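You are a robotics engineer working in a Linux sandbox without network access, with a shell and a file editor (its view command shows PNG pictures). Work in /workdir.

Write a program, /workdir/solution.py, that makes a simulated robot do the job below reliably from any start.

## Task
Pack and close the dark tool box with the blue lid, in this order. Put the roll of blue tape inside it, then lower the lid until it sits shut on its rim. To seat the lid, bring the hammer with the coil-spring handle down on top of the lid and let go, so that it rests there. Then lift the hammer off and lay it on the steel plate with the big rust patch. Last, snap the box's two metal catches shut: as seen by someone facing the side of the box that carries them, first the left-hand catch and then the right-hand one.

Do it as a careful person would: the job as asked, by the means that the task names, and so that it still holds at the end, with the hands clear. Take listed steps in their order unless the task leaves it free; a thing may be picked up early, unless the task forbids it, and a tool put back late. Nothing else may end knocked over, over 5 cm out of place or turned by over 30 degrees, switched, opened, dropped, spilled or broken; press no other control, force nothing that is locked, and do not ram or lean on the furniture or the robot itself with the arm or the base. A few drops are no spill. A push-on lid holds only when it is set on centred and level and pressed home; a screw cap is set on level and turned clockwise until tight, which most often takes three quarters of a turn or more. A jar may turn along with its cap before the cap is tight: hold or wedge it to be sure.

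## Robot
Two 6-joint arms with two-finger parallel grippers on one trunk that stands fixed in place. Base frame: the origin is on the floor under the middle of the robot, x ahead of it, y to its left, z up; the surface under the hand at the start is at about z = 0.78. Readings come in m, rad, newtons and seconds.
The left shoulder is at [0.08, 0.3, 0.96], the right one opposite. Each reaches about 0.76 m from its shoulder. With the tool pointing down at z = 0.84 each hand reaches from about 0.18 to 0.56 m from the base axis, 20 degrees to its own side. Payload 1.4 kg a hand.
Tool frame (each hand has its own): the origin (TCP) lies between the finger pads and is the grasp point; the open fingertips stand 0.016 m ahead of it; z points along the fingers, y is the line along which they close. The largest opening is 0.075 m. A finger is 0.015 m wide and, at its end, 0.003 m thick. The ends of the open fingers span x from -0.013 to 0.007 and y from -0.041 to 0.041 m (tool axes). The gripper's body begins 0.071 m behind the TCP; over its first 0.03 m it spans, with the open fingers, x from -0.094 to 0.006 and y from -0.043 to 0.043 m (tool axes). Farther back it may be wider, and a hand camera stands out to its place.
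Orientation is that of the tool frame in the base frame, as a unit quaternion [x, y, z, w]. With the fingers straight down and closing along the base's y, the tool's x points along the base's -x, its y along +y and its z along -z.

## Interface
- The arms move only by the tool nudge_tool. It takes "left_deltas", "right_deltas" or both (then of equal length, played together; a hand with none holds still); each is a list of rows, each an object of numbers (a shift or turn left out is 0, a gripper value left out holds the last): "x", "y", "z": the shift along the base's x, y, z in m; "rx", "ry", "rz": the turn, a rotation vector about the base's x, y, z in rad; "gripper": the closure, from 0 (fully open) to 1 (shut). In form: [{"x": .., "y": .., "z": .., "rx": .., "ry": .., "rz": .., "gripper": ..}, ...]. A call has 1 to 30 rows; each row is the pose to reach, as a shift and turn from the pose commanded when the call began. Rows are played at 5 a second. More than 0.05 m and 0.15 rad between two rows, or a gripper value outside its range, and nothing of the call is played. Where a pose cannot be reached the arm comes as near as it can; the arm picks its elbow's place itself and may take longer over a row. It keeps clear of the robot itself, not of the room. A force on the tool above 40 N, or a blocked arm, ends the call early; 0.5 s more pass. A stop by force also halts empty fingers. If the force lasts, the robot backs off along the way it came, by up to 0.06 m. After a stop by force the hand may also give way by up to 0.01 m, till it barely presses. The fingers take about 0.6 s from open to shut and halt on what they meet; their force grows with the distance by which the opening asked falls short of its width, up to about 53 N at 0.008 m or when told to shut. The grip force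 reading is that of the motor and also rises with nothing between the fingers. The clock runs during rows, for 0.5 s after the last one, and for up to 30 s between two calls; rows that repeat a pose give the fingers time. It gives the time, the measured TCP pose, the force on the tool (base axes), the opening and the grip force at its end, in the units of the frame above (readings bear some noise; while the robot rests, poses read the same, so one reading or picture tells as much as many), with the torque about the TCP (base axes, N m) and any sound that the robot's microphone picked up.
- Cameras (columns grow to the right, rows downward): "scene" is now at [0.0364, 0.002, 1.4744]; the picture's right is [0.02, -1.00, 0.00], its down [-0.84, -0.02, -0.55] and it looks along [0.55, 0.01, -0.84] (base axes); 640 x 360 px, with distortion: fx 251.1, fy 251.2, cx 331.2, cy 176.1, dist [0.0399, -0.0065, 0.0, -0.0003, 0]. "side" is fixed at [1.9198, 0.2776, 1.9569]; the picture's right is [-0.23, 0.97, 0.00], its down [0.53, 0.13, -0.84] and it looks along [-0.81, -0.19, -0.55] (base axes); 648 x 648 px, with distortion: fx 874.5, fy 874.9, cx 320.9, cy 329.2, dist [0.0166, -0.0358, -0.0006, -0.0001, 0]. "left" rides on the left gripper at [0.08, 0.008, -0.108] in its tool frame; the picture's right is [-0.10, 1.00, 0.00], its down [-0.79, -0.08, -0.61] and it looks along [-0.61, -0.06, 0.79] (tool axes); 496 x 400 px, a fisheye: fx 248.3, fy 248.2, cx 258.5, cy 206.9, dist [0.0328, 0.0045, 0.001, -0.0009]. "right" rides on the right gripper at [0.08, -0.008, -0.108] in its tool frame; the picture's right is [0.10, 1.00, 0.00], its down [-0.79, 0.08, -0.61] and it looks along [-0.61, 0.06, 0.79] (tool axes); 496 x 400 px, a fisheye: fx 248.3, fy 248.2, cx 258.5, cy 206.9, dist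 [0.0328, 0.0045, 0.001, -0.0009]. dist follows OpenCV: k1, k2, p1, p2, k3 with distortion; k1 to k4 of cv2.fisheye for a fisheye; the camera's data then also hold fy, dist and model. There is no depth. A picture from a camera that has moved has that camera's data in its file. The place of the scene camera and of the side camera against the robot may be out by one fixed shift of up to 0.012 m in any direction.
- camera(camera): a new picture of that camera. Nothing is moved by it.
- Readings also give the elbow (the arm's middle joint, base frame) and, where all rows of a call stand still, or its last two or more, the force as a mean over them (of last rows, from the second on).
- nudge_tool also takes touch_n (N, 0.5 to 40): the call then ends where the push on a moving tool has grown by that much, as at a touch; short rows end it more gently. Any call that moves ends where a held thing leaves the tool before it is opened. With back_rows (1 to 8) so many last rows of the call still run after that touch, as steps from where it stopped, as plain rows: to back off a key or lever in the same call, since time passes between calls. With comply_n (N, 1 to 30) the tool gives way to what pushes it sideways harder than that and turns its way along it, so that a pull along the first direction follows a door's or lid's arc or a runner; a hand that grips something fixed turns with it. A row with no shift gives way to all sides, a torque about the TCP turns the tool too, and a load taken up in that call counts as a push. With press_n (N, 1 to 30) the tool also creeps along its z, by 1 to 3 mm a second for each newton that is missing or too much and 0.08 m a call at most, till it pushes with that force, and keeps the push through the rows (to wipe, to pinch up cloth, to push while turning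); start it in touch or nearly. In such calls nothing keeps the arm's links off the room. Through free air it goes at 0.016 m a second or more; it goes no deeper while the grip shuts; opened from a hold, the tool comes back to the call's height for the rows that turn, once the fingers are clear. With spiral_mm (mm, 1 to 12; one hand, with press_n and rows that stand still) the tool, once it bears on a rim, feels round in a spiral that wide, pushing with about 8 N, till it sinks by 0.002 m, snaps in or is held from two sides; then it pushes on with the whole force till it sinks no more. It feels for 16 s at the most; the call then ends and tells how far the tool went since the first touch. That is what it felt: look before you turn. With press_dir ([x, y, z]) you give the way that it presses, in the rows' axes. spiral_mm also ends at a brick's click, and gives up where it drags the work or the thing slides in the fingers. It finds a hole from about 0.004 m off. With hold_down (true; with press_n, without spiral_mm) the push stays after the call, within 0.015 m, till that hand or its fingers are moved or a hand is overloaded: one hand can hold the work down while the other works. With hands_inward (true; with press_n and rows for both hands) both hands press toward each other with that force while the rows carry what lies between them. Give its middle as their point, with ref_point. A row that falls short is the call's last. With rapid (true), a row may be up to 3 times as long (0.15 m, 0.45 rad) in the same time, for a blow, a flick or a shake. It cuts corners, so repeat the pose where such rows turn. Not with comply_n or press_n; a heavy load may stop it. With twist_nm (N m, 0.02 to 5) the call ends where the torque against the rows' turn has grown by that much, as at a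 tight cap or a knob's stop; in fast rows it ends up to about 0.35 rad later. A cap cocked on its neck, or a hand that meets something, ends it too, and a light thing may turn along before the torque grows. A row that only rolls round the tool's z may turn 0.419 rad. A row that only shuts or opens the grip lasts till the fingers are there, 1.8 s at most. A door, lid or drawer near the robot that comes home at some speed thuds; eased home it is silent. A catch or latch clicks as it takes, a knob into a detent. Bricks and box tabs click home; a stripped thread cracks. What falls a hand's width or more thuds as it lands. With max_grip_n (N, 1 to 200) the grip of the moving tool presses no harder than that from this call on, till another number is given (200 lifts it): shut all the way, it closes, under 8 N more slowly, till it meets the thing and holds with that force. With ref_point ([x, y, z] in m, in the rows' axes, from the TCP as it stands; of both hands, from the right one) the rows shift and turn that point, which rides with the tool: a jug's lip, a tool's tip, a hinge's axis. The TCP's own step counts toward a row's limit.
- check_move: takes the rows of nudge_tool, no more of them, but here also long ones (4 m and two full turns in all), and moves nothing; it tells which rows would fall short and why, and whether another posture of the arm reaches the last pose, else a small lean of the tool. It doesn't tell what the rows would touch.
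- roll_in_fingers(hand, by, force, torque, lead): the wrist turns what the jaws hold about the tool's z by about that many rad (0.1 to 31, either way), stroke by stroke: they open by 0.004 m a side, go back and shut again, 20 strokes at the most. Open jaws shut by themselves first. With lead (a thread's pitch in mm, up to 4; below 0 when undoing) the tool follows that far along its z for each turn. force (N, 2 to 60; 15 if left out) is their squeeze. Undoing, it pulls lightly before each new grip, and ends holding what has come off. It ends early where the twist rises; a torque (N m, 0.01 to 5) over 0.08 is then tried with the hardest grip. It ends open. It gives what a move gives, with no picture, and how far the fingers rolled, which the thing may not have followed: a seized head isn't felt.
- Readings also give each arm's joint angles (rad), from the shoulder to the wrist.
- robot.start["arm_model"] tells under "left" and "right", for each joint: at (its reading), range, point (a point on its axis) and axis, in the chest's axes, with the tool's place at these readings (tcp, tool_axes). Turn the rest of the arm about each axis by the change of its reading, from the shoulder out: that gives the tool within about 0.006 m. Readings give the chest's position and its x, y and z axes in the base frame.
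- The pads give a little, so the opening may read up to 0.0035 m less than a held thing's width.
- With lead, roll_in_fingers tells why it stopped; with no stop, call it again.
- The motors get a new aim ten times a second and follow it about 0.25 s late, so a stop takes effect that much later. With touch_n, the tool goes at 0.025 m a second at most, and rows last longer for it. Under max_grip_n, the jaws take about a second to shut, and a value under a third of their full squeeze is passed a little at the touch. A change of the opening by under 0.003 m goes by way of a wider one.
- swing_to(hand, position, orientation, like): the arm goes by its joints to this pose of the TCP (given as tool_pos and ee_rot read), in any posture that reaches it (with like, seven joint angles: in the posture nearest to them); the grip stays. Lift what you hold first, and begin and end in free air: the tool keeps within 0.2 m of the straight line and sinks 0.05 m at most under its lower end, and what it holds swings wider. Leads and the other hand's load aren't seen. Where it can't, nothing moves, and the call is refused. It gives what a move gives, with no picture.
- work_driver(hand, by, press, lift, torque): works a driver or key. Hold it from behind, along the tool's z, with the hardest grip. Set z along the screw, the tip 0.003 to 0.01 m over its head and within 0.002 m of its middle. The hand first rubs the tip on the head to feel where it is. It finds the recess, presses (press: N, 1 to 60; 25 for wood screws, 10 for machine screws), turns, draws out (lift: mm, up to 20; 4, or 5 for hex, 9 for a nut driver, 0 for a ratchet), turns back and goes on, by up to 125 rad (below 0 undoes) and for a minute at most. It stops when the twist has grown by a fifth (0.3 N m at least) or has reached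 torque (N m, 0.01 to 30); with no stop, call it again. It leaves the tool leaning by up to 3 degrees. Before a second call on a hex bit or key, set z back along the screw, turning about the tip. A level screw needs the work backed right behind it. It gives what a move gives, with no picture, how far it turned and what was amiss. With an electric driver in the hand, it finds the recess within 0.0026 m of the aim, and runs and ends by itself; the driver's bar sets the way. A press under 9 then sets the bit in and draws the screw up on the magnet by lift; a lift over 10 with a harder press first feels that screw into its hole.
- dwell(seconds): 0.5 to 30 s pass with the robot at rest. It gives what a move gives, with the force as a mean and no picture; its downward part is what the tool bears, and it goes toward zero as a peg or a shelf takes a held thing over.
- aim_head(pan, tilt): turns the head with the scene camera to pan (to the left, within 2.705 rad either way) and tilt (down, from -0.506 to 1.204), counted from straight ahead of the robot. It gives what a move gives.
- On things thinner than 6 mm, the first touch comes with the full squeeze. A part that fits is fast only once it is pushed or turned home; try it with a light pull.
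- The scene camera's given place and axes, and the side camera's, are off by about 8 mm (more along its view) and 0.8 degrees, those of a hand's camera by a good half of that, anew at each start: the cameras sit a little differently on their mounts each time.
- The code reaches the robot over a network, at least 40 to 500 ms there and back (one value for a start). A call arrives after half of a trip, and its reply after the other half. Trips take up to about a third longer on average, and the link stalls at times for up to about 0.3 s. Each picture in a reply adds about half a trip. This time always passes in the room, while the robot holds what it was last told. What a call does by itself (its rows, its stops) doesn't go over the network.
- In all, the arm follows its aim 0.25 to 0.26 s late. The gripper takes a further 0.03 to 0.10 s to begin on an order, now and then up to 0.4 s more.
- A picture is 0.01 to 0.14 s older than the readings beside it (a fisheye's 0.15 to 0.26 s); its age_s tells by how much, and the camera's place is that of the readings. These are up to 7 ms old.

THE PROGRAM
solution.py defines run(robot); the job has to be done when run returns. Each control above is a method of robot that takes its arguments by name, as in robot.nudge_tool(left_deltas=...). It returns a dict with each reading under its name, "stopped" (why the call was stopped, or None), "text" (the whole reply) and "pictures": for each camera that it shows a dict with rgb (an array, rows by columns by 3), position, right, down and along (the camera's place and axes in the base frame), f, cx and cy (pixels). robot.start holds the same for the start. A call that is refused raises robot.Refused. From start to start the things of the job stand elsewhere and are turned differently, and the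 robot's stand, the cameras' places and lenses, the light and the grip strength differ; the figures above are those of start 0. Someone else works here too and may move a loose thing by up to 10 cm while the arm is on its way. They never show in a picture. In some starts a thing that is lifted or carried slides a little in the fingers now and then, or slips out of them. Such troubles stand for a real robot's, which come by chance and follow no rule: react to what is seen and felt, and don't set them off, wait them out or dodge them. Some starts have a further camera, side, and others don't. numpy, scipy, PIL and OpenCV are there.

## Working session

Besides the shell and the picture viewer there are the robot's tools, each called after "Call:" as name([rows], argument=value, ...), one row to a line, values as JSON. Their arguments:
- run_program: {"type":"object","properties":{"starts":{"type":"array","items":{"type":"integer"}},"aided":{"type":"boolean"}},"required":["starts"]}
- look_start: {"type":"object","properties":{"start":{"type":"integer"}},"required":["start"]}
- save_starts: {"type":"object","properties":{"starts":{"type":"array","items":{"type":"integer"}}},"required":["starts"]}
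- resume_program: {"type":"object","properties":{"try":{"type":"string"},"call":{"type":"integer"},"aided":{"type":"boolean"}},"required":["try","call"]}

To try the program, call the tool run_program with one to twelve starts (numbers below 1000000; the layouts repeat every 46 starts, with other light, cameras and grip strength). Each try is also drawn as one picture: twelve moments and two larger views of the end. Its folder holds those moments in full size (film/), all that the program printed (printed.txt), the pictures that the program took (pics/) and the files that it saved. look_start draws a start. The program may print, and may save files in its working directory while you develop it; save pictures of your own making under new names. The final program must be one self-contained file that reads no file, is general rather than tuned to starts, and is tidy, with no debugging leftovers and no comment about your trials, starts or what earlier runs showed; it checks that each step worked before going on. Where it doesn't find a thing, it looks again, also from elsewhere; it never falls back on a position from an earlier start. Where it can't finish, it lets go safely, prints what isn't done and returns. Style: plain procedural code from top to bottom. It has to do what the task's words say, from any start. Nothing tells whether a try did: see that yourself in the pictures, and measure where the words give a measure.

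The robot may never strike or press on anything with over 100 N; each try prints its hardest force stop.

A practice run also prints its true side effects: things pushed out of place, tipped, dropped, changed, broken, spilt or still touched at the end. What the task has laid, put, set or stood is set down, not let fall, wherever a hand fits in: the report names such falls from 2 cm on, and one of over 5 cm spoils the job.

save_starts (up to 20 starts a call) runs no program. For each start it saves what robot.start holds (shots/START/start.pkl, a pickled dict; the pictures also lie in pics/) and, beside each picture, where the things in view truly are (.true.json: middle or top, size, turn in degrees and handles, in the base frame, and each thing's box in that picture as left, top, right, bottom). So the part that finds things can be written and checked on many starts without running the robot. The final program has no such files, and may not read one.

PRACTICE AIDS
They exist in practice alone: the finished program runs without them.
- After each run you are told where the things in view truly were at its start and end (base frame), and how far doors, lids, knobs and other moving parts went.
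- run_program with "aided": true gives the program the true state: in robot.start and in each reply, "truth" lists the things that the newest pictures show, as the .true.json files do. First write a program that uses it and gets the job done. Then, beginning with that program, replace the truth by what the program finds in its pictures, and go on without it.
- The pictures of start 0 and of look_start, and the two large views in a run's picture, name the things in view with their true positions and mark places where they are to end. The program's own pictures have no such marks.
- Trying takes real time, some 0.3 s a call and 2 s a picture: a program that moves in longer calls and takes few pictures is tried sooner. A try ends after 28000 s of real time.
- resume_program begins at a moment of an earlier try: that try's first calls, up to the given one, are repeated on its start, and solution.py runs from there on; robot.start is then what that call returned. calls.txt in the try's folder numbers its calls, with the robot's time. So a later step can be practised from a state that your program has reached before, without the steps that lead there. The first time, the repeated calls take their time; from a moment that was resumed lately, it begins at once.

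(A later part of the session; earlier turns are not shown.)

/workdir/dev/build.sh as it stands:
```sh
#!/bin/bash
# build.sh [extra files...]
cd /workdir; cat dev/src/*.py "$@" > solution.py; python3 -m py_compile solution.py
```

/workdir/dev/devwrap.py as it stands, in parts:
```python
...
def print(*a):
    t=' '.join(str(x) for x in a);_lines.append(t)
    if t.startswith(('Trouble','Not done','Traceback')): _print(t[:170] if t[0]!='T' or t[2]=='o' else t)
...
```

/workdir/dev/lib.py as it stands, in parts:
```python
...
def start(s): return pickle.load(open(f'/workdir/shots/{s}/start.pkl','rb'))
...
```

```bash
cd /workdir/dev/src; cat 60_plans.py 70_finding.py; cat ../devwrap.py
```

```text
# ---------------------------------------------------------------- choosing grips and places

def astride(heading, pitch, tilt):
    """The tool with its fingers on either side of a level bar: pitched towards the bar's heading, tilted about it."""
    return turn(2, heading) @ turn(0, tilt) @ turn(1, -pitch) @ DOWN


def hold_of(name, choice):
    """The tool's place and axes in a loose thing's own frame, with the fingertips down on what the thing lies on.

    The choice for the tape holds side, pitch and heading; for the hammer it holds side, pitch, tilt and place.
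    """
    side = np.where(choice[..., 0] < 0, -1, 1)
    if name == "tape":
        rot = astride(choice[..., 2], choice[..., 1], 0.0)
        return side[..., None] * (TAPE_OUTER + TAPE_INNER) / 2 * rot[..., 1] + 0.017 * Z, rot
    rot = astride(np.where(side < 0, np.pi, 0), choice[..., 1], choice[..., 2])
    return stack(choice[..., 3], 0, SHAFT_HEIGHT) - (0.005 + 0.006 * np.abs(choice[..., 2:3])) * rot[..., 2], rot


def tool_at(pose, hold):
    return to_base(pose, hold[0]), turn(2, pose[..., 3]) @ hold[1]


def backed_off(hand, tcp, rot):
    """The tool's pose once it is drawn out along its fingers, and somewhat upward."""
    return raised(hand, tcp - 0.04 * rot[:, 2], rot, 0.05)


def level_with(tcp, rot, by):
    """A point behind the tool at the same height."""
    return tcp - by * unit(rot[..., 2] * [1, 1, 0])


def over_box(w, pose, margin=0.0):
    return np.all(np.abs(to_own(w["box"], pose[..., :3])[..., :2]) < BOX_HALF + margin, -1)


def headroom(w, pose):
    """How far a thing at a pose is lifted before it is carried: off the lid, out of the box, or off the bench."""
    return np.where(pose[..., 2] > BENCH + BOX_HEIGHT, 0.065, np.where(over_box(w, pose), BOX_HEIGHT + 0.03, 0.085))


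def above(hand, pose, hold, rise):
    """The tool's pose at a height over a hold on a thing, leant further where the elbow would straighten.

    A straight arm can't tell the forces on it.
    """
    tcp, rot = raised(hand, *tool_at(pose, hold), rise)
    rots = leant(hand, tcp, rot, np.linspace(0, 0.2, 21))
    return tcp, rots[np.minimum(joint_angles(hand, tcp, rots)[1], 0.018).argmax()]


def poised(w, hand, pose, hold):
    """The tool's pose at full headroom over a hold on a thing."""
    return above(hand, pose, hold, headroom(w, pose))


def leant(hand, tcp, rot, angle):
    """The tool's axes when it leans away from the shoulder by an angle, which eases the reach."""
    lean = angle[..., None] * unit(np.cross(tcp - ARM_ROOT[hand], Z))
    return Rotation.from_rotvec(lean.reshape(-1, 3)).as_matrix().reshape(lean.shape + (3,)) @ rot


def raised(hand, tcp, rot, rise):
    """A pose of the tool above another. Higher up it leans more."""
    rise = np.asarray(rise)
    return tcp + rise[..., None] * Z, leant(hand, tcp, rot, 2.2 * excess(rise - 0.025))


def visit_cost(w, hand, pose, hold, blocks, opening):
    """How awkward it is to come down to a hold on a thing at a pose. The top is reached before the hand has looked."""
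    tcp, rot = tool_at(pose, hold)
    rises = np.array([[0.0], [0.025], [0.06], [1.0]]).clip(0, headroom(w, pose))
    doubts = np.array([0, 0, 0, 0.012])[:, None, None]
    return awkwardness(hand, *raised(hand, tcp, rot, rises), tool_balls(opening), blocks, doubts).max(0)


def hammer_hold_cost(choice):
    """Near the point of balance, with the camera well clear of the coil or the head, and little tilt."""
    point, rot = hold_of("hammer", choice)
    gap = distance_to(hammer_blocks(np.zeros(4)), point + apply(rot, CAMERA)) - 0.022
    return (100 * excess(0.012 - gap) + 30 * excess(0.028 - gap) + 0.3 * ((choice[:, 3] - BALANCE_AT) / 0.025) ** 2
            + 1.5 * choice[:, 2] ** 2 + 0.2 * choice[:, 1] ** 2)


def cheapest(plans):
    return min(plans, key=lambda plan: plan.cost)


def plan_tape(w):
    """The hand, its grip on the wall of the roll, and the roll's place in the box."""
    blocks = obstacles(w, ["tape"])
    walls = [(centre, axes, half + 0.005) for centre, axes, half in box_blocks(w, w["lid"])]

    def place(rows):
        return stack(rows[..., 3], rows[..., 4], BOX_FLOOR, rows[..., 5] - rows[..., 2])

    def cost(rows):
        hold = hold_of("tape", rows)
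        return (visit_cost(w, hand, w["tape"], hold, blocks, OPENING["tape"])
                + visit_cost(w, hand, within(w["box"], place(rows)), hold, walls, 0.036)
                + 0.2 * rows[:, 1] ** 2 + 5 * np.abs(rows[:, 4]))

    plans = []
    for hand, side in itertools.product(HANDS, (-1, 1)):
        low, high = [side, -0.45, -3.6, -0.12, -0.025, -2.4], [side, 0.8, 3.6, 0.1, 0.025, 2.4]
        row, value = minimise(cost, low, high, 60, 60, 1800)
        plans.append(Plan(value, hand, hold_of("tape", row), place(row), hold_of("tape", row)))
    return cheapest(plans)


def balanced_on(x, y, z, yaw):
    """The hammer's pose with its point of balance over a point."""
    return stack(x - BALANCE_AT * np.cos(yaw), y - BALANCE_AT * np.sin(yaw), z, yaw)


def unsteadiness(pose):
    """0 where the hammer, at a pose in the box's frame, has head and coil well on the lid and keeps off the bar."""
    def beyond(points, margin):
        own = to_base(pose[:, None], np.array(points, float))[..., :2]
        return excess(np.abs(own) - (BOX_HALF - margin)).sum((1, 2))

    bar = block(np.zeros(4), [0, 0, 0], [0.083, BAR_HALF[1], 1])
    gap = distance_to([bar], to_base(pose[:, None], hammer_line())).min(1)
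    bearing, ends = [[HEAD_AT, 0, 0], [-0.04, 0, 0]], [[COIL_FROM, 0, 0], [HEAD_AT, -0.04, 0], [HEAD_AT, 0.04, 0]]
    return 100 * beyond(bearing, 0.02) + 15 * beyond(bearing, 0.04) + 3 * beyond(ends, 0.01) + 100 * excess(0.032 - gap)


def plan_carry(w, hand, support, low, high, level, place_cost, then=None):
    """Plans, one for each quarter turn, to take the hammer to a place (within bounds, at a level) on a support.

    The hammer may be set down rolled a little. If another hand is to take it on from there, that must be easy too.
    """
    blocks = obstacles(w, ["hammer"])

    def place(rows):
        return balanced_on(rows[..., 0], rows[..., 1], level, rows[..., 2])

    def rolled(rows):
        return hold_of("hammer", rows[..., 4:8] + stack(0, 0, rows[..., 3], 0))

    def cost(rows):
        goal = within(support, place(rows))
        total = (visit_cost(w, hand, w["hammer"], hold_of("hammer", rows[:, 4:8]), blocks, OPENING["hammer"])
                 + visit_cost(w, hand, goal, rolled(rows), blocks, 0.025)
                 + hammer_hold_cost(rows[:, 4:8]) + 2 * np.abs(rows[:, 3]) + place_cost(place(rows)))
        if then is not None:
            total += visit_cost(w, then, goal, hold_of("hammer", rows[:, 8:]), blocks, OPENING["hammer"])
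            total += hammer_hold_cost(rows[:, 8:])
        return total

    holds = 1 if then is None else 2
    bests = [minimise(cost, [*low, yaw - 0.9, -0.25] + holds * HOLD_LOW, [*high, yaw + 0.9, 0.25] + holds * HOLD_HIGH,
                      50, 45 * holds, 1200) for yaw in np.radians([0, 90, 180, 270])]
    return [Plan(value, hand, hold_of("hammer", row[4:8]), place(row), rolled(row)) for row, value in bests]


def crowding(w, pose, clutter):
    """How near the hammer, at a pose, comes to the box and to other things on the bench."""
    parts = to_base(pose[:, None], hammer_line())
    return 50 * excess(0.055 - distance_to(obstacles(w, ["hammer"]), parts).min(1)) + 1.5 * clutter(parts).max(1)


def plan_seating(w, hands=HANDS):
    """The hammer's way onto the lid, to a place where the right hand can take it."""
    return cheapest(plan for hand in hands
                    for plan in plan_carry(w, hand, w["box"], [-0.18, -0.08], [0.0, 0.08], BOX_HEIGHT + LID_HEIGHT,
                                           unsteadiness, "right" if hand == "left" else None))


def plan_relay(w, clutter):
    """The hammer's way to a place beside the box, within the bench as it is known, for the right hand to go on from."""
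    known = np.vstack([w["bench"], to_base(w["hammer"], hammer_line()), to_base(w["box"], body_solid())])
    sides = ConvexHull(known[:, :2]).equations

    def place_cost(place):
        goal = within(w["box"], place)
        bearing = to_base(goal[:, None], stack([HEAD_AT, -0.08], 0, 0))[..., :2]
        outside = (bearing @ sides[:, :2].T + sides[:, 2]).max((1, 2))
        return crowding(w, goal, clutter) + 100 * excess(outside + 0.01)

    plans = plan_carry(w, "left", w["box"], [-0.45, -0.1], [-0.1, 0.35], 0.0, place_cost, "right")
    onward = [plan_seating({**w, "hammer": within(w["box"], plan.place)}, ["right"]) for plan in plans]
    return cheapest(plan._replace(cost=max(plan.cost, seating.cost)) for plan, seating in zip(plans, onward))


def plan_laying(w, clutter):
    """The hammer's way onto the plate, by choice lengthwise. Its middle and its point of balance flank the centre."""
    def place_cost(place):
        off = length(to_base(place, BALANCE_AT / 2 * X)[:, :2])
        return crowding(w, within(w["plate"], place), clutter) + 0.4 * np.sin(place[:, 3]) ** 4 + 30 * off

    return cheapest(plan_carry(w, "right", w["plate"], [-0.02, -0.02], [0.02, 0.02], PLATE_HEIGHT, place_cost))


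def lid_grip(box, angle, choice):
    """The tool's pose on the lid's bar. A choice holds the place along it, pitch, and tilt when open, ajar and shut."""
    stations = [0, 0.7, LID_AJAR, LID_OPEN]
    shares = [np.interp(angle, stations, knots) for knots in ([0, 0, 0, 1], [0, 0, 1, 0], [1, 0, 0, 0])]
    tcp = to_base(box, on_lid(angle, BAR + stack(choice[..., 0], 0, 0)))
    return tcp, astride(box[3], choice[..., 1], angle + choice[..., 2:] @ shares)


def plan_lid(w):
    """The right hand's grip on the bar, for the whole way down."""
    balls, others = tool_balls(0.045)[16:], obstacles(w, ["box"])
    stations = [(w["lid"], STANDOFF), (w["lid"], 0), (LID_AJAR, 0), (1.05, 0), (0.7, 0), (0.35, 0), (0, 0)]

    def cost(choices):
        costs = []
        for angle, back in stations:
            tcp, rot = lid_grip(w["box"], angle, choices)
            costs.append(awkwardness("right", tcp - back * rot[..., 2], rot, balls, box_blocks(w, angle) + others))
        return np.max(costs, 0) + np.mean(costs, 0) + choices[:, 2:] ** 2 @ [0.8, 5, 2]

    return minimise(cost, [-0.045, 0, -0.8, -0.4, -0.1], [0.03, 0.85, 0.1, 0.2, 0.8], 40, 35, 300)


def push_poses(box, stroke, choice):
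    """The tool's places, from a standoff on, and its axes, for the corner of its fingertips to follow a stroke.

    The stroke is given in the box's frame. A choice holds a shift along the box, and the tool's heading, dip and roll,
    all as for the side with the catches; on the hinge's side they are mirrored.
    """
    side = np.sign(stroke[0, 1])
    shift, heading, dip, roll = choice.T
    own = turn(2, side * heading) @ turn(1, dip - np.pi / 2) @ DOWN @ turn(2, side * roll)
    corner = apply(own, np.array([-0.003, 0, FINGERTIP])) - stack(shift, side * 0.01 * np.abs(own[..., 1, 0]), 0)
    tcps, rot = [to_base(box, point - corner) for point in stroke], turn(2, box[3]) @ own
    return np.array([level_with(tcps[0], rot, STANDOFF)] + tcps), rot


def plan_push(w, hand, stroke, pushed, near=None):
    """A hand's posture for a stroke that pushes the box or one of its catches; if need be, near a given posture."""
    before, during, balls = obstacles(w), obstacles(w, [pushed]), tool_balls(0.0)

    def cost(choices):
        tcps, rot = push_poses(w["box"], stroke, choices)
        costs = np.r_[awkwardness(hand, tcps[:2], rot, balls, before),
                      awkwardness(hand, tcps[2:5], rot, balls, during, 0.008)]
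        return costs.max(0) + 2 * excess(choices[:, 2] - 0.35) + 0.4 * (1 + np.sin(choices[:, 1])) - 20 * choices[:, 0]

    low, high = np.array([-0.012, -1.7, -0.1, -2.0]), np.array([0.0, 0.0, 0.7, 2.0])
    if near is not None:
        low, high = np.maximum(low, near - 0.15), np.minimum(high, near + 0.15)
    return minimise(cost, low, high, 50, 50, 1200)


def plan_turning(w):
    """The box's pose when it is turned no more than the left hand needs to get well at the far catch."""
    base = stack(np.linspace(-1, 1, 21)[:, None] * BOX_HALF[0], np.linspace(-1, 1, 11) * BOX_HALF[1], 0.02)
    others, stroke, options = obstacles(w, ["box", "tape"]), CATCH_PIVOTS["left"] + CATCH_STROKE, []
    for angle in np.radians([0, 6, 10, 15, 20]):
        pose = w["box"] + [0, 0, 0, angle]
        if options and (options[-1][0] < 0.35 or distance_to(others, to_base(pose, base)).min() < 0.015):
            break
        options.append((plan_push({**w, "box": pose}, "left", stroke, "left")[1], pose))
    return min(options, key=lambda option: option[0])[1]


# ---------------------------------------------------------------- finding things

def views(w):
    """Pictures of the bench for as long as more are wanted: from the head, turned several ways, then from the hands."""
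    pan, tilt = w["robot"].start["head pan, tilt"]
    for aside in (0.0, 0.45, -0.45):
        if abs(w["reading"]["head pan, tilt"][0] - pan - aside) > 0.1:
            w["reading"] = w["robot"].aim_head(pan=pan + aside, tilt=tilt)
        yield look(w, "scene")
    for hand, side in zip(HANDS, (1, -1)):
        for x, y, height, pitch in ((0.22, 0.15, 0.3, 0.45), (0.22, 0.45, 0.3, 0.45), (0.42, 0.3, 0.37, 0.75)):
            go(w, hand, np.array([x, side * y, BENCH + height]), astride(0.0, pitch, 0.0))
            yield look(w, hand)


def find_box(w):
    """Find the box and the angle of its lid. Gives the picture that shows it."""
    for pic in views(w):
        fits = []
        for lid in sorted((0.0, 1.2, 1.4, 1.6, LID_OPEN), key=lambda angle: abs(angle - w["lid"])):
            if not fits or fits[0][1] < 0.8:
                fits.append((*fit_box(pic, spot_box(pic, lid), lid)[:2], lid))
        pose, score, lid = max(fits, key=lambda fit: fit[1])
        if score > 0.6:
            w["box"], w["lid"] = np.r_[pose[:2], BENCH, pose[3]], lid
            return pic
    raise Unfinished("the tool box can't be found")


def find(w, name):
    """Find a loose thing, on the bench or in or on the box. Gives the picture that shows it.

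    A doubtful find is taken only once other views have shown nothing better.
    """
    spot = {"tape": spot_tape, "hammer": spot_hammer, "plate": spot_plate}[name]
    finds = []
    for count, pic in enumerate(views(w)):
        finds.append((*spot(without_box(w, pic), np.array([0.52, 0, BENCH]), 0.7), pic))
        if name != "plate":
            level = BOX_FLOOR if w["lid"] > 0 else BOX_HEIGHT + LID_HEIGHT
            finds.append((*spot(pic, w["box"][:3] + level * Z, 0.2), pic))
        if w[name] is not None:
            pose, rating = spot(pic, w[name][:3], 0.04)
            finds.append((pose, rating + 0.2, pic))
        pose, rating, pic = max(finds, key=lambda found: found[1])
        if rating > max(0.8 - 0.05 * count, 0.6):
            w[name] = pose
            return pic
    raise Unfinished("the %s can't be found" % name)


def note_grinder(w, pic):
    """The angle grinder is the one tall thing that may lie close by the box. Where it shows, it is kept clear of."""
    pose, rating = spot_grinder(without_box(w, pic), to_base(w["box"], CATCH_PIVOTS["left"]), 0.4)
    if rating > 0.45:
        w["grinder"] = pose


def sight(w, camera, name, shift=0.018, reach=0.035):
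    """Look closely at a thing whose place is known to within a shift. Gives the pose to aim that camera's hand at.

    A thing seen beyond some reach from its place counts as moved, which calls for a new plan. With each mishap it gets
    likelier that the hand is off instead.
    """
    pic, believed = look(w, camera), w[name]
    on_box = over_box(w, believed, 0.02)
    if not on_box:
        pic = without_box(w, pic)
    edges_of, twist, enough = {"box": (partial(box_edges, lid=w["lid"]), 0.04, 0.45),
                               "tape": (tape_edges, 1e-4, 0.5),
                               "hammer": (partial(hammer_edges, on_box=on_box), 0.06, 0.45),
                               "plate": (plate_edges, 0.1, 0.6)}[name]
    slender = name == "hammer" or (name == "box" and w["lid"] > 0 and over_box(w, pic["pivot"]))
    lengthwise = shift / (3 if slender else 1)    # a picture tells little of the place along a shaft or a long rim
    guess = believed
    for _ in range(3):
        pose, score, _ = fit_edges(pic, guess, edges_of, [lengthwise, shift, 0.006, twist])
        last, guess = guess, np.r_[pose[:2], believed[2], pose[3]]
        if length(guess[:2] - last[:2]) < 1.3 * shift:
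            break
    if score < enough or length(guess[:2] - believed[:2]) > reach + 0.008 * w["mishaps"]:
        raise Unfinished("the %s isn't where it was" % name)
    w[name] = guess
    return pose


def sight_from_above(w, hand, name):
    """Look down at a loose thing. In the box the hand itself may hide it; it is then placed by the box."""
    if not over_box(w, w[name]) or w["lid"] == 0:
        return sight(w, hand, name)
    place = np.r_[to_own(w["box"], w[name][:3]), w[name][3] - w["box"][3]]
    return within(sight(w, hand, "box"), place)


def sight_past_load(w, hand, name):
    """Look at the box or the plate. Where the load hides it, or the hand keeps erring, the head's view must serve."""
    if w["mishaps"] % 3 < 2:
        with suppress(Unfinished):
            return sight(w, hand, name, 0.01)
    return sight(w, "scene", name) if name == "box" else w[name]


def finger_edges(eye, step, opening):
    """The outline of the dark fingers as their own camera sees it, in the tool's frame."""
    lines = [(FINGER_OUTLINE + opening / 2 * Y) * [1, side, 1] for side in (1, -1)]
    return np.vstack([strew(eye, line[:-1], line[1:], line.mean(0), contrast(bright=1, reverse=0), step)
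                      for line in lines])


def gauge_camera(w, hand):
    """A hand's camera sits some millimetres off its given place. The fingers in its picture tell by how much."""
    pic, (tcp, rot) = look(w, hand), tool_pose(w, hand)
    pic.update(name="fingers", position=(pic["position"] - tcp) @ rot, axes=rot.T @ pic["axes"], pivot=np.zeros(3),
               free=np.ones_like(pic["free"]))
    edges_of = partial(finger_edges, opening=opening_now(w, hand))
    _, score, change = fit_edges(pic, np.zeros(4), edges_of, [0.006, 0.006, 0.006, 0.005])
    if score > 0.55:
        w["camera shift"][hand] -= change[:3]


def get_bearings(w):
    """Find the box and clear the arms away. The box's shape, and a closer look, tell how the head's camera is off."""
    for hand in HANDS:
        gauge_camera(w, hand)
    find_box(w)
    park(w, *HANDS)
    pic = find_box(w)
    from_head, _, change = fit_box(pic, w["box"], w["lid"])
    go(w, "left", to_base(from_head, np.array([-0.2, 0.13, 0.2])), astride(from_head[3] - 0.4, 0.5, 0.0))
    sight(w, "left", "box", reach=0.07)
    if pic["name"] == "scene":
        w["head turn"] += change[4:] @ pic["axes"]
        w["head shift"] += 0.7 * (w["box"][:3] + HAND_BIAS * Y - from_head[:3]) - change[2] * Z
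    park(w, "left")


# ---------------------------------------------------------------- DEV
import pickle as _pk, time as _tm, traceback as _tb, copy as _cp
_CHEAT=False
def wrap(angle): return (angle + np.pi) % (2 * np.pi) - np.pi
_print=print;_lines=[]
def print(*a):
    t=' '.join(str(x) for x in a);_lines.append(t)
    if t.startswith(('Trouble','Not done','Traceback')): _print(t[:170] if t[0]!='T' or t[2]=='o' else t)
class _Rec:
    def __init__(s,robot): s.r=robot;s.start=robot.start;s.Refused=robot.Refused;s.log=[];s.notes=[];s.T={};s.add('start',{},robot.start);s.t=0
    def add(s,n,k,r):
        for t in r.get('truth',[]): s.T[t['name']]=t
        r=dict(r);s.t=r.get('time',getattr(s,'t',0))
        if r.get('pictures'):
            r['pictures']={c:dict(p,rgb=None,png=cv2.imencode('.png',p['rgb'])[1]) for c,p in r['pictures'].items()}
        r.pop('arm_model',None)
        s.log.append((n,k,r))
    def __getattr__(s,n):
        def f(**k):
            r=getattr(s.r,n)(**k);s.add(n,k,r)
            extra={x:r[x] for x in r if x not in s.start and x not in ('taken','truth') and 'joints allow' not in x and 'mean force' not in x and 'the hardest at' not in str(r[x])}
            if r.get('stopped') or extra: print('   #%d'%(len(s.log)-1),(r.get('stopped') or '')[:90],*[str(v)[:110] for v in extra.values()])
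            return r
        return f
    def save(s): open('dev.txt','w').write('\n'.join(_lines)+'\n');_pk.dump(s.log,open('log.pkl','wb'));_pk.dump(s.notes,open('notes.pkl','wb'))
_NAMES={'tape':'masking tape','hammer':'chipping hammer','plate':'rusty base plate','box':'tool box'}
def _true(w,name):
    T=w['robot'].T;t=T.get(_NAMES[name])
    if t is None: return None
    if name=='box': return np.array([*t['centre'][:2],BENCH,wrap(np.radians(t['yaw']+180))])
    return np.array([*t['centre'][:2],BENCH+(BOX_HEIGHT+LID_HEIGHT if t['centre'][2]>0.94 else 0),0 if name=='tape' else np.radians(t['yaw'])])
def _err(w,name,pose):
    t=_true(w,name)
    if t is None or pose is None: return None
    e=pose-t;per=np.pi if name=='plate' else 2*np.pi;e[3]=0 if name=='tape' else (e[3]+per/2)%per-per/2
    return np.round(e*[1000,1000,1000,57.3]).astype(int)
def _at(w): return '#%d t%.0f'%(len(w['robot'].log)-1,w['robot'].t)
_scores=[]
def _spy(name):
    f=globals()[name]
    def g(*a,**k):
        r=f(*a,**k);_scores.append(round(float(r[1]),2));return r
    globals()[name]=g
for _n in ('fit_edges','spot_tape','spot_hammer','spot_plate'): _spy(_n)
def _state(w): return _cp.deepcopy({k:v for k,v in w.items() if k not in('robot','reading')})
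_look=look
def look(w,name):
    p=_look(w,name);w['robot'].notes.append((len(w['robot'].log)-1,_doing[0],_state(w)));return p
_doing=['']
def _seeing(fn,name_of):
    f=globals()[fn]
    def g(w,*a,**k):
        name=name_of(a);_scores.clear();bad=None;r=None;_doing[0]=(fn,name,*a[:1])
        try: r=f(w,*a,**k)
        except Unfinished as e: bad=e
        pose=r if fn=='sight' else w[name];e=None if bad else _err(w,name,pose);_doing[0]=''
        print('  ',_at(w),fn,*a,_scores,'FAILED' if bad else ('err %s'%e if e is not None else 'at %s'%pose),'lid %.2f'%w['lid'] if name=='box' else '')
        if _CHEAT and (bad or (e is not None and np.abs(e[:2]).max()>(35 if fn=="sight" else 45))) and _true(w,name) is not None:
            print('     (truth used)');w[name]=_true(w,name);return w[name] if fn=='sight' else look(w,'scene')
        if bad: raise bad
        return r
    globals()[fn]=g
_seeing('sight',lambda a:a[1]);_seeing('find',lambda a:a[0]);_seeing('find_box',lambda a:'box')
def _plan(fn):
    f=globals()[fn]
    def g(w,*a):
        t=_tm.process_time();r=f(w,*a)
        print('  ',fn,'%.0fs'%(_tm.process_time()-t),*(['%.2f'%r[0],r[1],'hold',r[2][0],r[2][1][:,2],'place',r[3]] if len(r)>2 else ['%.2f'%r[1],r[0]]));return r
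    globals()[fn]=g
for _n in ('plan_relay','plan_tape','plan_seating','plan_laying','plan_lid','plan_push'): _plan(_n)
_press=press
_td=touch_down
def touch_down(w,hand,force,expected):
    a=tool_pose(w,hand)[0];n=len(w['robot'].log);r=_td(w,hand,force,expected);b=tool_pose(w,hand)[0]
    print('  ',_at(w),'touch',force,'calls',len(w['robot'].log)-n,'moved',np.round((b-a)*1000),'z %.4f'%b[2],'above %.0f'%((b[2]-expected)*1000));return r
_grip=grip
def grip(w,hand,opening,*a):
    r=_grip(w,hand,opening,*a)
    if opening==0: print('  ',_at(w),'shut',hand,r)
    return r
_push=push
def push(w,hand,stroke,choice):
    n=len(w['robot'].log)
    r=None
    try: r=_push(w,hand,stroke,choice);return r
    finally: print('  ',_at(w),'push calls',len(w['robot'].log)-n,'heard',w['heard'],'end',r,'stroke y %.3f'%stroke[0][1])
_pp=plan_path
def plan_path(w,hand,start,goal):
    t=_tm.process_time();r=_pp(w,hand,start,goal);t=_tm.process_time()-t
    if t>2.5: print('  ',_at(w),'path %.1fs'%t)
    return r
_att=attempt
def attempt(w,aim,step):
    def s(w):
        try: step(w)
        except Exception as e:
            if not isinstance(e,(Unfinished,w['robot'].Refused)): print(_tb.format_exc())
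            raise
    return _att(w,aim,s)
_run=run
def run(robot):
    np.set_printoptions(precision=3,suppress=True,linewidth=160)
    rec=_Rec(robot)
    try: _run(rec)
    except Exception: print(_tb.format_exc())
    finally: rec.save()
_gc=gauge_camera
def gauge_camera(w,hand):
    _scores.clear();_gc(w,hand);print('  ',_at(w),'camera',hand,_scores,np.round(w['camera shift'][hand]*1000))
_ng=note_grinder
def note_grinder(w,pic):
    _ng(w,pic);print('  ',_at(w),'grinder',w['grinder'])
_pt=plan_turning
def plan_turning(w):
    r=_pt(w);print('  ',_at(w),'turning %.0f'%np.degrees(r[3]-w['box'][3]));return r
```

View /workdir/runs/032_start9521/film.png

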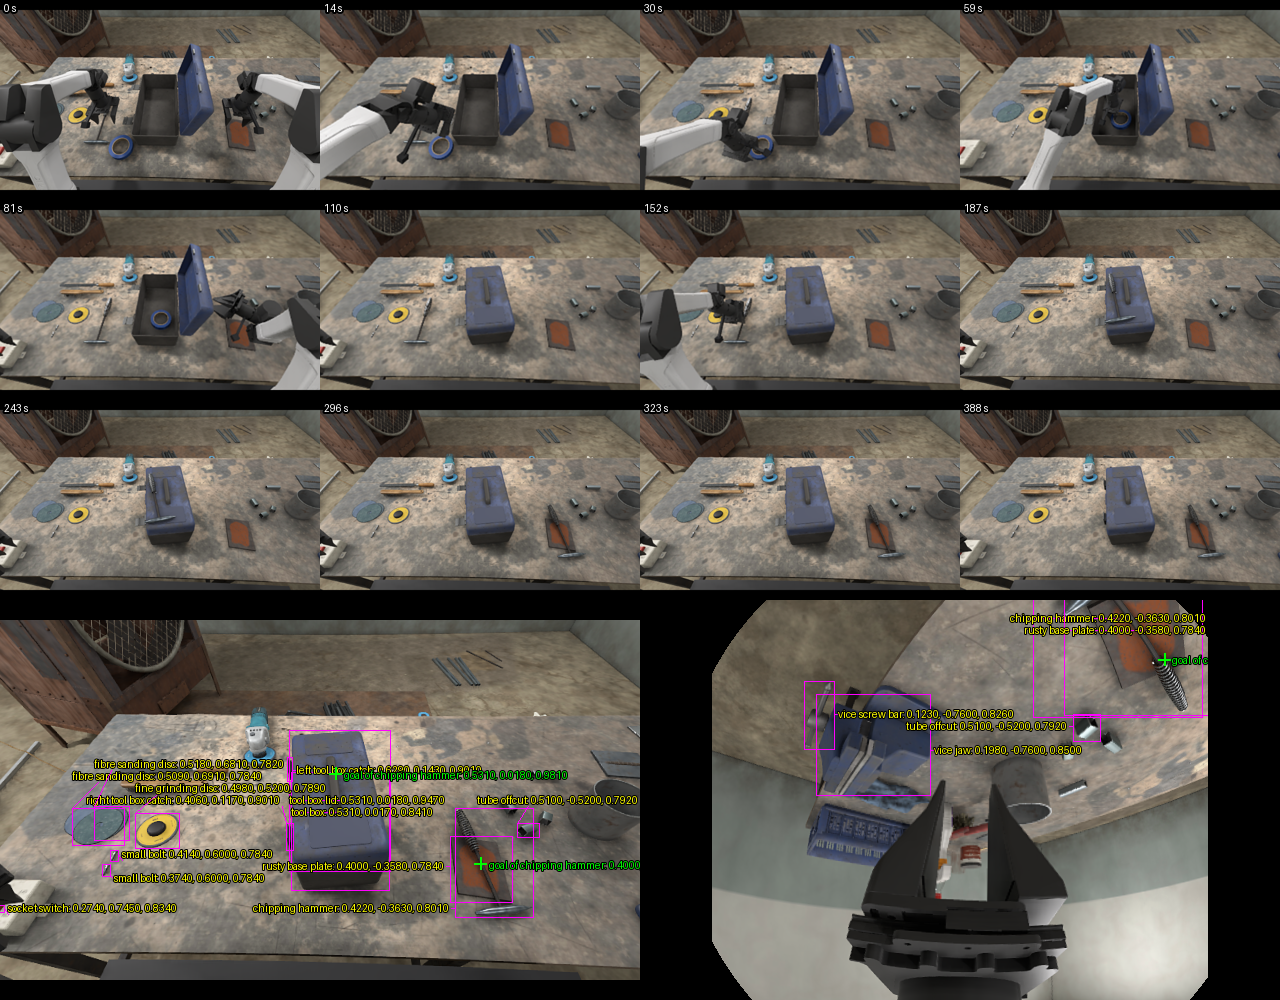

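```bash
cd /workdir; cp solution.py /tmp/final_e_check.py; cmp solution.py /tmp/final_e.py && echo same; cp -r dev/src /tmp/src_c12; cat > solution.py <<'EOF'
import numpy as np
def show(n,r):
    print(n,'t',r['time'],'pos',r['right_tool_pos'],'F',r['right_contact_force'],'w',r['right_width'],'ff',r['right_finger_force'],'q',r['right_joint angles'],'stop',r.get('stopped'))
    for t in r.get('truth',[]):
        if t['name'] in('tool box','tool box lid'): print('    ',t['name'],t['centre'],t.get('yaw'))
def run(robot):
    show('start',robot.start)
    show('cam',robot.camera(camera='scene'))
    r=robot.nudge_tool(right_deltas=[{}]*6,press_n=5,press_dir=[0,0,-1]);show('press',r)
    show('cam',robot.camera(camera='scene'))
    r=robot.nudge_tool(right_deltas=[{'gripper':0.4}],max_grip_n=200);show('open',r)
    print(r['text'])
    show('cam',robot.camera(camera='scene'))
    show('cam',robot.camera(camera='right'))
    raise SystemError('probe only')
EOF
```

```text
same
```

Call:
resume_program(try="032_start9521", call=48, aided=true)

```text
start 9521: the program crashed; ended at 102 s after 1 calls; force stops 0; side effects: tool box lid is still touched; picture: runs/033_start9521/film.png
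truly, at the start (base frame, m): masking tape middle [0.313, 0.232, 0.792], turned 90.0 degrees; tool box middle [0.52, 0.063, 0.841], turned 180.0 degrees; tool box lid middle [0.52, -0.112, 0.998], turned to 105.0 degrees (shut 0.0, open 105.0); chipping hammer middle [0.47, 0.359, 0.794], turned -180.0 degrees; rusty base plate middle [0.4, -0.358, 0.784], turned 173.0 degrees; left tool box catch middle [0.632, 0.193, 0.879], turned to 90.0 degrees (shut 0.0, open 90.0); right tool box catch middle [0.408, 0.193, 0.879], turned to 90.0 degrees (shut 0.0, open 90.0); fine grinding disc middle [0.498, 0.52, 0.789], turned 120.0 degrees; tube offcut middle [0.51, -0.52, 0.792], turned 110.0 degrees; tube offcut middle [0.595, -0.5, 0.792], turned -170.0 degrees; small bolt middle [0.414, 0.6, 0.784], turned 90.0 degrees; small bolt middle [0.374, 0.6, 0.784], turned 90.0 degrees; tube offcut middle [0.55, -0.585, 0.792], turned 150.0 degrees; wire brush middle [0.65, 0.55, 0.8], turned 90.0 degrees; fibre sanding disc middle [0.518, 0.681, 0.782], turned 120.0 degrees; fibre sanding disc middle [0.509, 0.691, 0.784], turned 160.0 degrees
truly, at the end (base frame, m): masking tape middle [0.468, 0.049, 0.796], turned 10.0 degrees; tool box middle [0.521, 0.064, 0.842], turned -180.0 degrees; tool box lid middle [0.521, 0.066, 0.947], turned to -0.0 degrees (shut 0.0, open 105.0); chipping hammer middle [0.47, 0.359, 0.794], turned -180.0 degrees; rusty base plate middle [0.4, -0.358, 0.784], turned 173.0 degrees; left tool box catch middle [0.633, 0.195, 0.879], turned to 90.0 degrees (shut 0.0, open 90.0); right tool box catch middle [0.409, 0.193, 0.879], turned to 90.0 degrees (shut 0.0, open 90.0); small bolt middle [0.374, 0.6, 0.784], turned 90.0 degrees;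 socket switch middle [0.274, 0.745, 0.834], turned to 10.0 degrees (shut -10.0, open 10.0); small bolt middle [0.414, 0.6, 0.784], turned 90.0 degrees; fine grinding disc middle [0.498, 0.52, 0.789], turned 120.0 degrees; fibre sanding disc middle [0.509, 0.691, 0.784], turned 160.0 degrees; fibre sanding disc middle [0.518, 0.681, 0.782], turned 120.0 degrees; spindle lock button middle [0.825, 0.295, 0.87], slid to -0.0 (shut 0.0, open 0.004); coarse grinding disc middle [0.807, 0.283, 0.797], turned -171.0 degrees
truly, parts that move: tool box lid turns from 0 (shut) to 105 (open) degrees: 105 at the start, -0 to 105 on the way, -0 at the end; left tool box catch turns from 0 (shut) to 90 (open) degrees: 90 at the start, 90 to 90 on the way, 90 at the end; right tool box catch turns from 0 (shut) to 90 (open) degrees: 90 at the start, 90 to 90 on the way, 90 at the end; socket switch turns from -10 (shut) to 10 (open) degrees: 10 at the start, 10 to 10 on the way, 10 at the end; spindle lock button slides from 0 (shut) to 4 (open) mm: -0 at the start, -0 to -0 on the way, -0 at the end
start t 101.2 pos [0.4792, 0.0622, 0.9829] F [-7.7, -8.4, 2.2] w 0.0219 ff 21.3 q [0.771, 0.82, 0.0, 0.73, 1.045, 1.936, 0.721] stop None
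     tool box [0.521, 0.064, 0.842] -180.0
     tool box lid [0.521, 0.066, 0.947] None
Traceback (most recent call last):
  File "solution.py", line 8, in run
    show('cam',robot.camera(camera='scene'))
    ~~~~^^^^^^^^^^^^^^^^^^^^^^^^^^^^^^^^^^^^
  File "solution.py", line 3, in show
    print(n,'t',r['time'],'pos',r['right_tool_pos'],'F',r['right_contact_force'],'w',r['right_width'],'ff',r['right_finger_force'],'q',r['right_joint angles'],'stop',r.get('stopped'))
                ~^^^^^^^^
KeyError: 'time'
```

```bash
cd /workdir; cat > solution.py <<'EOF'
import numpy as np
def show(n,r):
    if 'time' in r: print(n,'t',r['time'],'pos',r['right_tool_pos'],'F',r['right_contact_force'],'w',r['right_width'],'ff',r['right_finger_force'],'q',r['right_joint angles'],'stop',r.get('stopped'))
    for t in r.get('truth',[]):
        if t['name'] in('tool box',): print('    ',t['name'],t['centre'],t.get('yaw'))
def run(robot):
    show('start',robot.start)
    r=robot.nudge_tool(right_deltas=[{}]*6,press_n=5,press_dir=[0,0,-1]);show('press',r)
    r=robot.nudge_tool(right_deltas=[{'gripper':0.4}],max_grip_n=200);show('open',r)
    print(r['text'])
    show('cam',robot.camera(camera='scene'))
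    show('cam',robot.camera(camera='right'))
    raise SystemError('probe only')
EOF
```

```text
(no output)
```

Call:
resume_program(try="032_start9521", call=48, aided=true)

```text
start 9521: the program crashed; ended at 105 s after 4 calls; force stops 0; side effects: tool box lid is still touched; picture: runs/034_start9521/film.png
truly, at the start (base frame, m): masking tape middle [0.313, 0.232, 0.792], turned 90.0 degrees; tool box middle [0.52, 0.063, 0.841], turned 180.0 degrees; tool box lid middle [0.52, -0.112, 0.998], turned to 105.0 degrees (shut 0.0, open 105.0); chipping hammer middle [0.47, 0.359, 0.794], turned -180.0 degrees; rusty base plate middle [0.4, -0.358, 0.784], turned 173.0 degrees; left tool box catch middle [0.632, 0.193, 0.879], turned to 90.0 degrees (shut 0.0, open 90.0); right tool box catch middle [0.408, 0.193, 0.879], turned to 90.0 degrees (shut 0.0, open 90.0); fine grinding disc middle [0.498, 0.52, 0.789], turned 120.0 degrees; tube offcut middle [0.51, -0.52, 0.792], turned 110.0 degrees; tube offcut middle [0.595, -0.5, 0.792], turned -170.0 degrees; small bolt middle [0.414, 0.6, 0.784], turned 90.0 degrees; small bolt middle [0.374, 0.6, 0.784], turned 90.0 degrees; tube offcut middle [0.55, -0.585, 0.792], turned 150.0 degrees; wire brush middle [0.65, 0.55, 0.8], turned 90.0 degrees; fibre sanding disc middle [0.518, 0.681, 0.782], turned 120.0 degrees; fibre sanding disc middle [0.509, 0.691, 0.784], turned 160.0 degrees
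truly, at the end (base frame, m): tool box middle [0.521, 0.064, 0.842], turned -180.0 degrees; tool box lid middle [0.521, 0.066, 0.947], turned to -0.0 degrees (shut 0.0, open 105.0); chipping hammer middle [0.47, 0.359, 0.794], turned -180.0 degrees; rusty base plate middle [0.4, -0.358, 0.784], turned 173.0 degrees; left tool box catch middle [0.633, 0.195, 0.879], turned to 90.0 degrees (shut 0.0, open 90.0); right tool box catch middle [0.409, 0.193, 0.879], turned to 90.0 degrees (shut 0.0, open 90.0); small bolt middle [0.374, 0.6, 0.784], turned 90.0 degrees; socket switch middle [0.274, 0.745, 0.834], turned to 10.0 degrees (shut -10.0, open 10.0); small bolt middle [0.414, 0.6, 0.784], turned 90.0 degrees; grinder plug middle [0.275, 0.83, 0.842], turned 90.0 degrees; fine grinding disc middle [0.498, 0.52, 0.789], turned 120.0 degrees; fibre sanding disc middle [0.509, 0.691, 0.784], turned 160.0 degrees; fibre sanding disc middle [0.518, 0.681, 0.782], turned 120.0 degrees; spindle lock button middle [0.825, 0.295, 0.87], slid to -0.0 (shut 0.0, open 0.004); coarse grinding disc middle [0.807, 0.283, 0.797], turned -171.0 degrees
truly, parts that move: tool box lid turns from 0 (shut) to 105 (open) degrees: 105 at the start, -0 to 105 on the way, -0 at the end; left tool box catch turns from 0 (shut) to 90 (open) degrees: 90 at the start, 90 to 90 on the way, 90 at the end; right tool box catch turns from 0 (shut) to 90 (open) degrees: 90 at the start, 90 to 90 on the way, 90 at the end; socket switch turns from -10 (shut) to 10 (open) degrees: 10 at the start, 10 to 10 on the way, 10 at the end; spindle lock button slides from 0 (shut) to 4 (open) mm: -0 at the start, -0 to -0 on the way, -0 at the end
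start t 101.2 pos [0.4792, 0.0622, 0.9829] F [-7.7, -8.4, 2.2] w 0.0219 ff 21.3 q [0.771, 0.82, 0.0, 0.73, 1.045, 1.936, 0.721] stop None
     tool box [0.521, 0.064, 0.842] -180.0
press t 103.1 pos [0.4793, 0.0618, 0.9828] F [-2.1, -0.6, 9.3] w 0.0219 ff 21.8 q [0.771, 0.815, 0.0, 0.742, 1.037, 1.939, 0.721] stop None
     tool box [0.521, 0.064, 0.842] -180.0
open t 104.2 pos [0.4853, 0.07, 0.9834] F [-5.6, -4.9, 5.0] w 0.0451 ff 0.2 q [0.777, 0.829, 0.0, 0.728, 1.004, 1.944, 0.721] stop None
     tool box [0.521, 0.064, 0.841] -180.0
time: 104.2
left_tool_pos: [0.2151, 0.5179, 1.0256]
left_ee_rot: [-0.445, 0.867, 0.1, 0.201]
left_contact_force: [1.6, 0.9, 0.9]
left_mean force: [1.58, 1.01, 0.95]
left_wrist_torque: [0.04, 0.0, 0.08]
left_width: 0.0356
left_finger_force: 0.0
left_joint angles: [-0.955, -0.253, 0.0, 1.883, 1.059, 1.562, -0.005]
left_elbow: [0.0338, 0.2599, 1.219]
right_tool_pos: [0.4853, 0.07, 0.9834]
right_ee_rot: [0.028, 0.942, 0.061, 0.328]
right_contact_force: [-5.6, -4.9, 5.0]
right_mean force: [-6.27, -5.73, 3.71]
right_wrist_torque: [-0.18, 0.17, -0.05]
right_width: 0.0451
right_finger_force: 0.2
right_joint angles: [0.777, 0.829, 0.0, 0.728, 1.004, 1.944, 0.721]
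right_elbow: [0.2147, -0.1507, 1.14]
right joints allow a turn about the tool's z of: [1.222, -2.793]
chest position: [0.0, 0.0001, 0.9599]
chest axes: [[1.0, 0.0, 0.0001], [0.0, 1.0, 0.0], [-0.0001, 0.0, 1.0]]
head pan, tilt: [0.045, 0.885]
     tool box [0.521, 0.064, 0.842] -180.0
     tool box [0.521, 0.064, 0.841] -180.0
Traceback (most recent call last):
  File "solution.py", line 13, in run
    raise SystemError('probe only')
SystemError: probe only
```

```bash
cd /workdir; cat > solution.py <<'EOF'
import numpy as np
def show(n,r):
    if 'time' in r: print(n,'t',r['time'],'pos',r['right_tool_pos'],'F',r['right_contact_force'],'w',r['right_width'],'ff',r['right_finger_force'],'q',r['right_joint angles'],'stop',r.get('stopped'))
    for t in r.get('truth',[]):
        if t['name'] in('tool box',): print('    ',t['name'],t['centre'],t.get('yaw'))
def run(robot):
    show('start',robot.start)
    print(robot.start['text'])
    show('cam',robot.camera(camera='scene'))
    show('cam',robot.camera(camera='right'))
    raise SystemError('probe only')
EOF
cat runs/034_start9521/calls.txt | sed -n 40,60p
```

```text
40 81.2 s nudge_tool
41 81.4 s camera
42 83.9 s nudge_tool
43 85.8 s nudge_tool
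44 88.1 s nudge_tool
45 90.6 s nudge_tool
46 95.3 s nudge_tool
47 97.6 s nudge_tool
48 101.2 s nudge_tool
49 103.1 s nudge_tool
50 104.2 s nudge_tool
51 104.3 s camera
52 104.6 s camera
```

Call:
resume_program(try="032_start9521", call=50, aided=true)

```text
start 9521: the program crashed; ended at 105 s after 2 calls; force stops 0; side effects: tool box lid is still touched; picture: runs/035_start9521/film.png
truly, at the start (base frame, m): masking tape middle [0.313, 0.232, 0.792], turned 90.0 degrees; tool box middle [0.52, 0.063, 0.841], turned 180.0 degrees; tool box lid middle [0.52, -0.112, 0.998], turned to 105.0 degrees (shut 0.0, open 105.0); chipping hammer middle [0.47, 0.359, 0.794], turned -180.0 degrees; rusty base plate middle [0.4, -0.358, 0.784], turned 173.0 degrees; left tool box catch middle [0.632, 0.193, 0.879], turned to 90.0 degrees (shut 0.0, open 90.0); right tool box catch middle [0.408, 0.193, 0.879], turned to 90.0 degrees (shut 0.0, open 90.0); fine grinding disc middle [0.498, 0.52, 0.789], turned 120.0 degrees; tube offcut middle [0.51, -0.52, 0.792], turned 110.0 degrees; tube offcut middle [0.595, -0.5, 0.792], turned -170.0 degrees; small bolt middle [0.414, 0.6, 0.784], turned 90.0 degrees; small bolt middle [0.374, 0.6, 0.784], turned 90.0 degrees; tube offcut middle [0.55, -0.585, 0.792], turned 150.0 degrees; wire brush middle [0.65, 0.55, 0.8], turned 90.0 degrees; fibre sanding disc middle [0.518, 0.681, 0.782], turned 120.0 degrees; fibre sanding disc middle [0.509, 0.691, 0.784], turned 160.0 degrees
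truly, at the end (base frame, m): tool box middle [0.521, 0.064, 0.842], turned -180.0 degrees; tool box lid middle [0.521, 0.066, 0.947], turned to -0.0 degrees (shut 0.0, open 105.0); chipping hammer middle [0.47, 0.359, 0.794], turned -180.0 degrees; rusty base plate middle [0.4, -0.358, 0.784], turned 173.0 degrees; left tool box catch middle [0.633, 0.194, 0.879], turned to 90.0 degrees (shut 0.0, open 90.0); right tool box catch middle [0.409, 0.193, 0.879], turned to 90.0 degrees (shut 0.0, open 90.0); small bolt middle [0.374, 0.6, 0.784], turned 90.0 degrees; socket switch middle [0.274, 0.745, 0.834], turned to 10.0 degrees (shut -10.0, open 10.0); small bolt middle [0.414, 0.6, 0.784], turned 90.0 degrees; grinder plug middle [0.275, 0.83, 0.842], turned 90.0 degrees; fine grinding disc middle [0.498, 0.52, 0.789], turned 120.0 degrees; fibre sanding disc middle [0.509, 0.691, 0.784], turned 160.0 degrees; fibre sanding disc middle [0.518, 0.681, 0.782], turned 120.0 degrees; spindle lock button middle [0.825, 0.295, 0.87], slid to -0.0 (shut 0.0, open 0.004); coarse grinding disc middle [0.807, 0.283, 0.797], turned -171.0 degrees
truly, parts that move: tool box lid turns from 0 (shut) to 105 (open) degrees: 105 at the start, -0 to 105 on the way, -0 at the end; left tool box catch turns from 0 (shut) to 90 (open) degrees: 90 at the start, 90 to 90 on the way, 90 at the end; right tool box catch turns from 0 (shut) to 90 (open) degrees: 90 at the start, 90 to 90 on the way, 90 at the end; socket switch turns from -10 (shut) to 10 (open) degrees: 10 at the start, 10 to 10 on the way, 10 at the end; spindle lock button slides from 0 (shut) to 4 (open) mm: -0 at the start, -0 to -0 on the way, -0 at the end
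start t 104.1 pos [0.4849, 0.0698, 0.9832] F [-8.4, -6.1, 2.4] w 0.0454 ff 0.0 q [0.775, 0.829, 0.0, 0.726, 1.007, 1.944, 0.721] stop None
     tool box [0.521, 0.064, 0.841] -180.0
time: 104.1
left_tool_pos: [0.2151, 0.5179, 1.0256]
left_ee_rot: [-0.445, 0.867, 0.1, 0.201]
left_contact_force: [2.3, 0.5, 1.1]
left_mean force: [1.74, 1.29, 1.12]
left_wrist_torque: [0.01, 0.05, 0.04]
left_width: 0.0355
left_finger_force: 0.2
left_joint angles: [-0.955, -0.253, 0.0, 1.883, 1.059, 1.562, -0.005]
left_elbow: [0.0329, 0.261, 1.2156]
right_tool_pos: [0.4849, 0.0698, 0.9832]
right_ee_rot: [0.027, 0.943, 0.06, 0.327]
right_contact_force: [-8.4, -6.1, 2.4]
right_mean force: [-6.63, -5.76, 3.45]
right_wrist_torque: [-0.12, 0.11, -0.06]
right_width: 0.0454
right_finger_force: 0.0
right_joint angles: [0.775, 0.829, 0.0, 0.726, 1.007, 1.944, 0.721]
right_elbow: [0.2131, -0.1477, 1.1384]
right joints allow a turn about the tool's z of: [1.222, -2.793]
chest position: [0.0, 0.0001, 0.9599]
chest axes: [[1.0, 0.0, 0.0001], [0.0, 1.0, 0.0], [-0.0001, 0.0, 1.0]]
head pan, tilt: [0.045, 0.885]
     tool box [0.521, 0.064, 0.841] -180.0
     tool box [0.521, 0.064, 0.841] -180.0
Traceback (most recent call last):
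  File "solution.py", line 11, in run
    raise SystemError('probe only')
SystemError: probe only
```

```bash
cd /workdir; paste <(sed -n 36,56p runs/032_start9521/calls.txt) <(sed -n 36,56p runs/035_start9521/calls.txt) <(sed -n 36,56p runs/034_start9521/calls.txt); diff <(head -47 runs/032_start9521/calls.txt) <(head -47 runs/035_start9521/calls.txt) | head; ls runs/032_start9521/film; dev/build.sh dev/devwrap.py; wc -l solution.py; cat dev/t_end.py
```

```text
36 67.6 s camera	36 67.6 s camera	36 67.6 s camera
37 74.1 s nudge_tool	37 74.1 s nudge_tool	37 74.1 s nudge_tool
38 74.3 s camera	38 74.3 s camera	38 74.3 s camera
39 76.7 s nudge_tool	39 76.7 s nudge_tool	39 76.7 s nudge_tool
40 81.2 s nudge_tool	40 81.2 s nudge_tool	40 81.2 s nudge_tool
41 81.4 s camera	41 81.4 s camera	41 81.4 s camera
42 83.9 s nudge_tool	42 83.9 s nudge_tool	42 83.9 s nudge_tool
43 85.8 s nudge_tool	43 85.8 s nudge_tool	43 85.8 s nudge_tool
44 88.1 s nudge_tool	44 88.1 s nudge_tool	44 88.1 s nudge_tool
45 90.6 s nudge_tool	45 90.6 s nudge_tool	45 90.6 s nudge_tool
46 95.3 s nudge_tool	46 95.3 s nudge_tool	46 95.3 s nudge_tool
47 97.6 s nudge_tool	47 97.6 s nudge_tool	47 97.6 s nudge_tool
48 102.5 s nudge_tool	48 101.2 s nudge_tool	48 101.2 s nudge_tool
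49 104.3 s nudge_tool	49 103.0 s nudge_tool	49 103.1 s nudge_tool
50 105.2 s nudge_tool	50 104.1 s nudge_tool	50 104.2 s nudge_tool
51 109.9 s nudge_tool	51 104.2 s camera	51 104.3 s camera
52 110.1 s camera	52 104.5 s camera	52 104.6 s camera
53 111.2 s camera		
54 112.4 s camera		
55 143.6 s nudge_tool		
56 146.3 s nudge_tool		
00_0s.png
01_14s.png
02_30s.png
03_59s.png
04_81s.png
05_110s.png
06_152s.png
07_187s.png
08_243s.png
09_296s.png
10_323s.png
11_388s.png
1706 solution.py
"t_end.py rundirs: true displacement of the box, place of hammer on plate, tape in box, at the end"
import sys; sys.path.insert(0,'/workdir/dev')
from viz2 import *
for path in sys.argv[1:]:
    log=pickle.load(open(path+'/log.pkl','rb'));T={};b0=None;last=None;ev=[]
    for i,(n,k,r) in enumerate(log):
        for t in r.get('truth',[]): T[t['name']]=t
        b=true_of(T,'box')
        if b0 is None: b0=last=b
        if length(b[:2]-last[:2])>0.003: ev.append('#%d:%.0f'%(i,1000*length(b[:2]-b0[:2])));last=b
    h=true_of(T,'hammer');p=true_of(T,'plate')
    print(path.split('start')[1],'box %.0f mm %.0f deg'%(1000*length(b[:2]-b0[:2]),np.degrees(b[3]-b0[3])),'balance on plate',np.round(1000*to_own(p,to_base(h,BALANCE_AT*X))[:2]),'lid',T['tool box lid']['now'],*ev[:12])
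```

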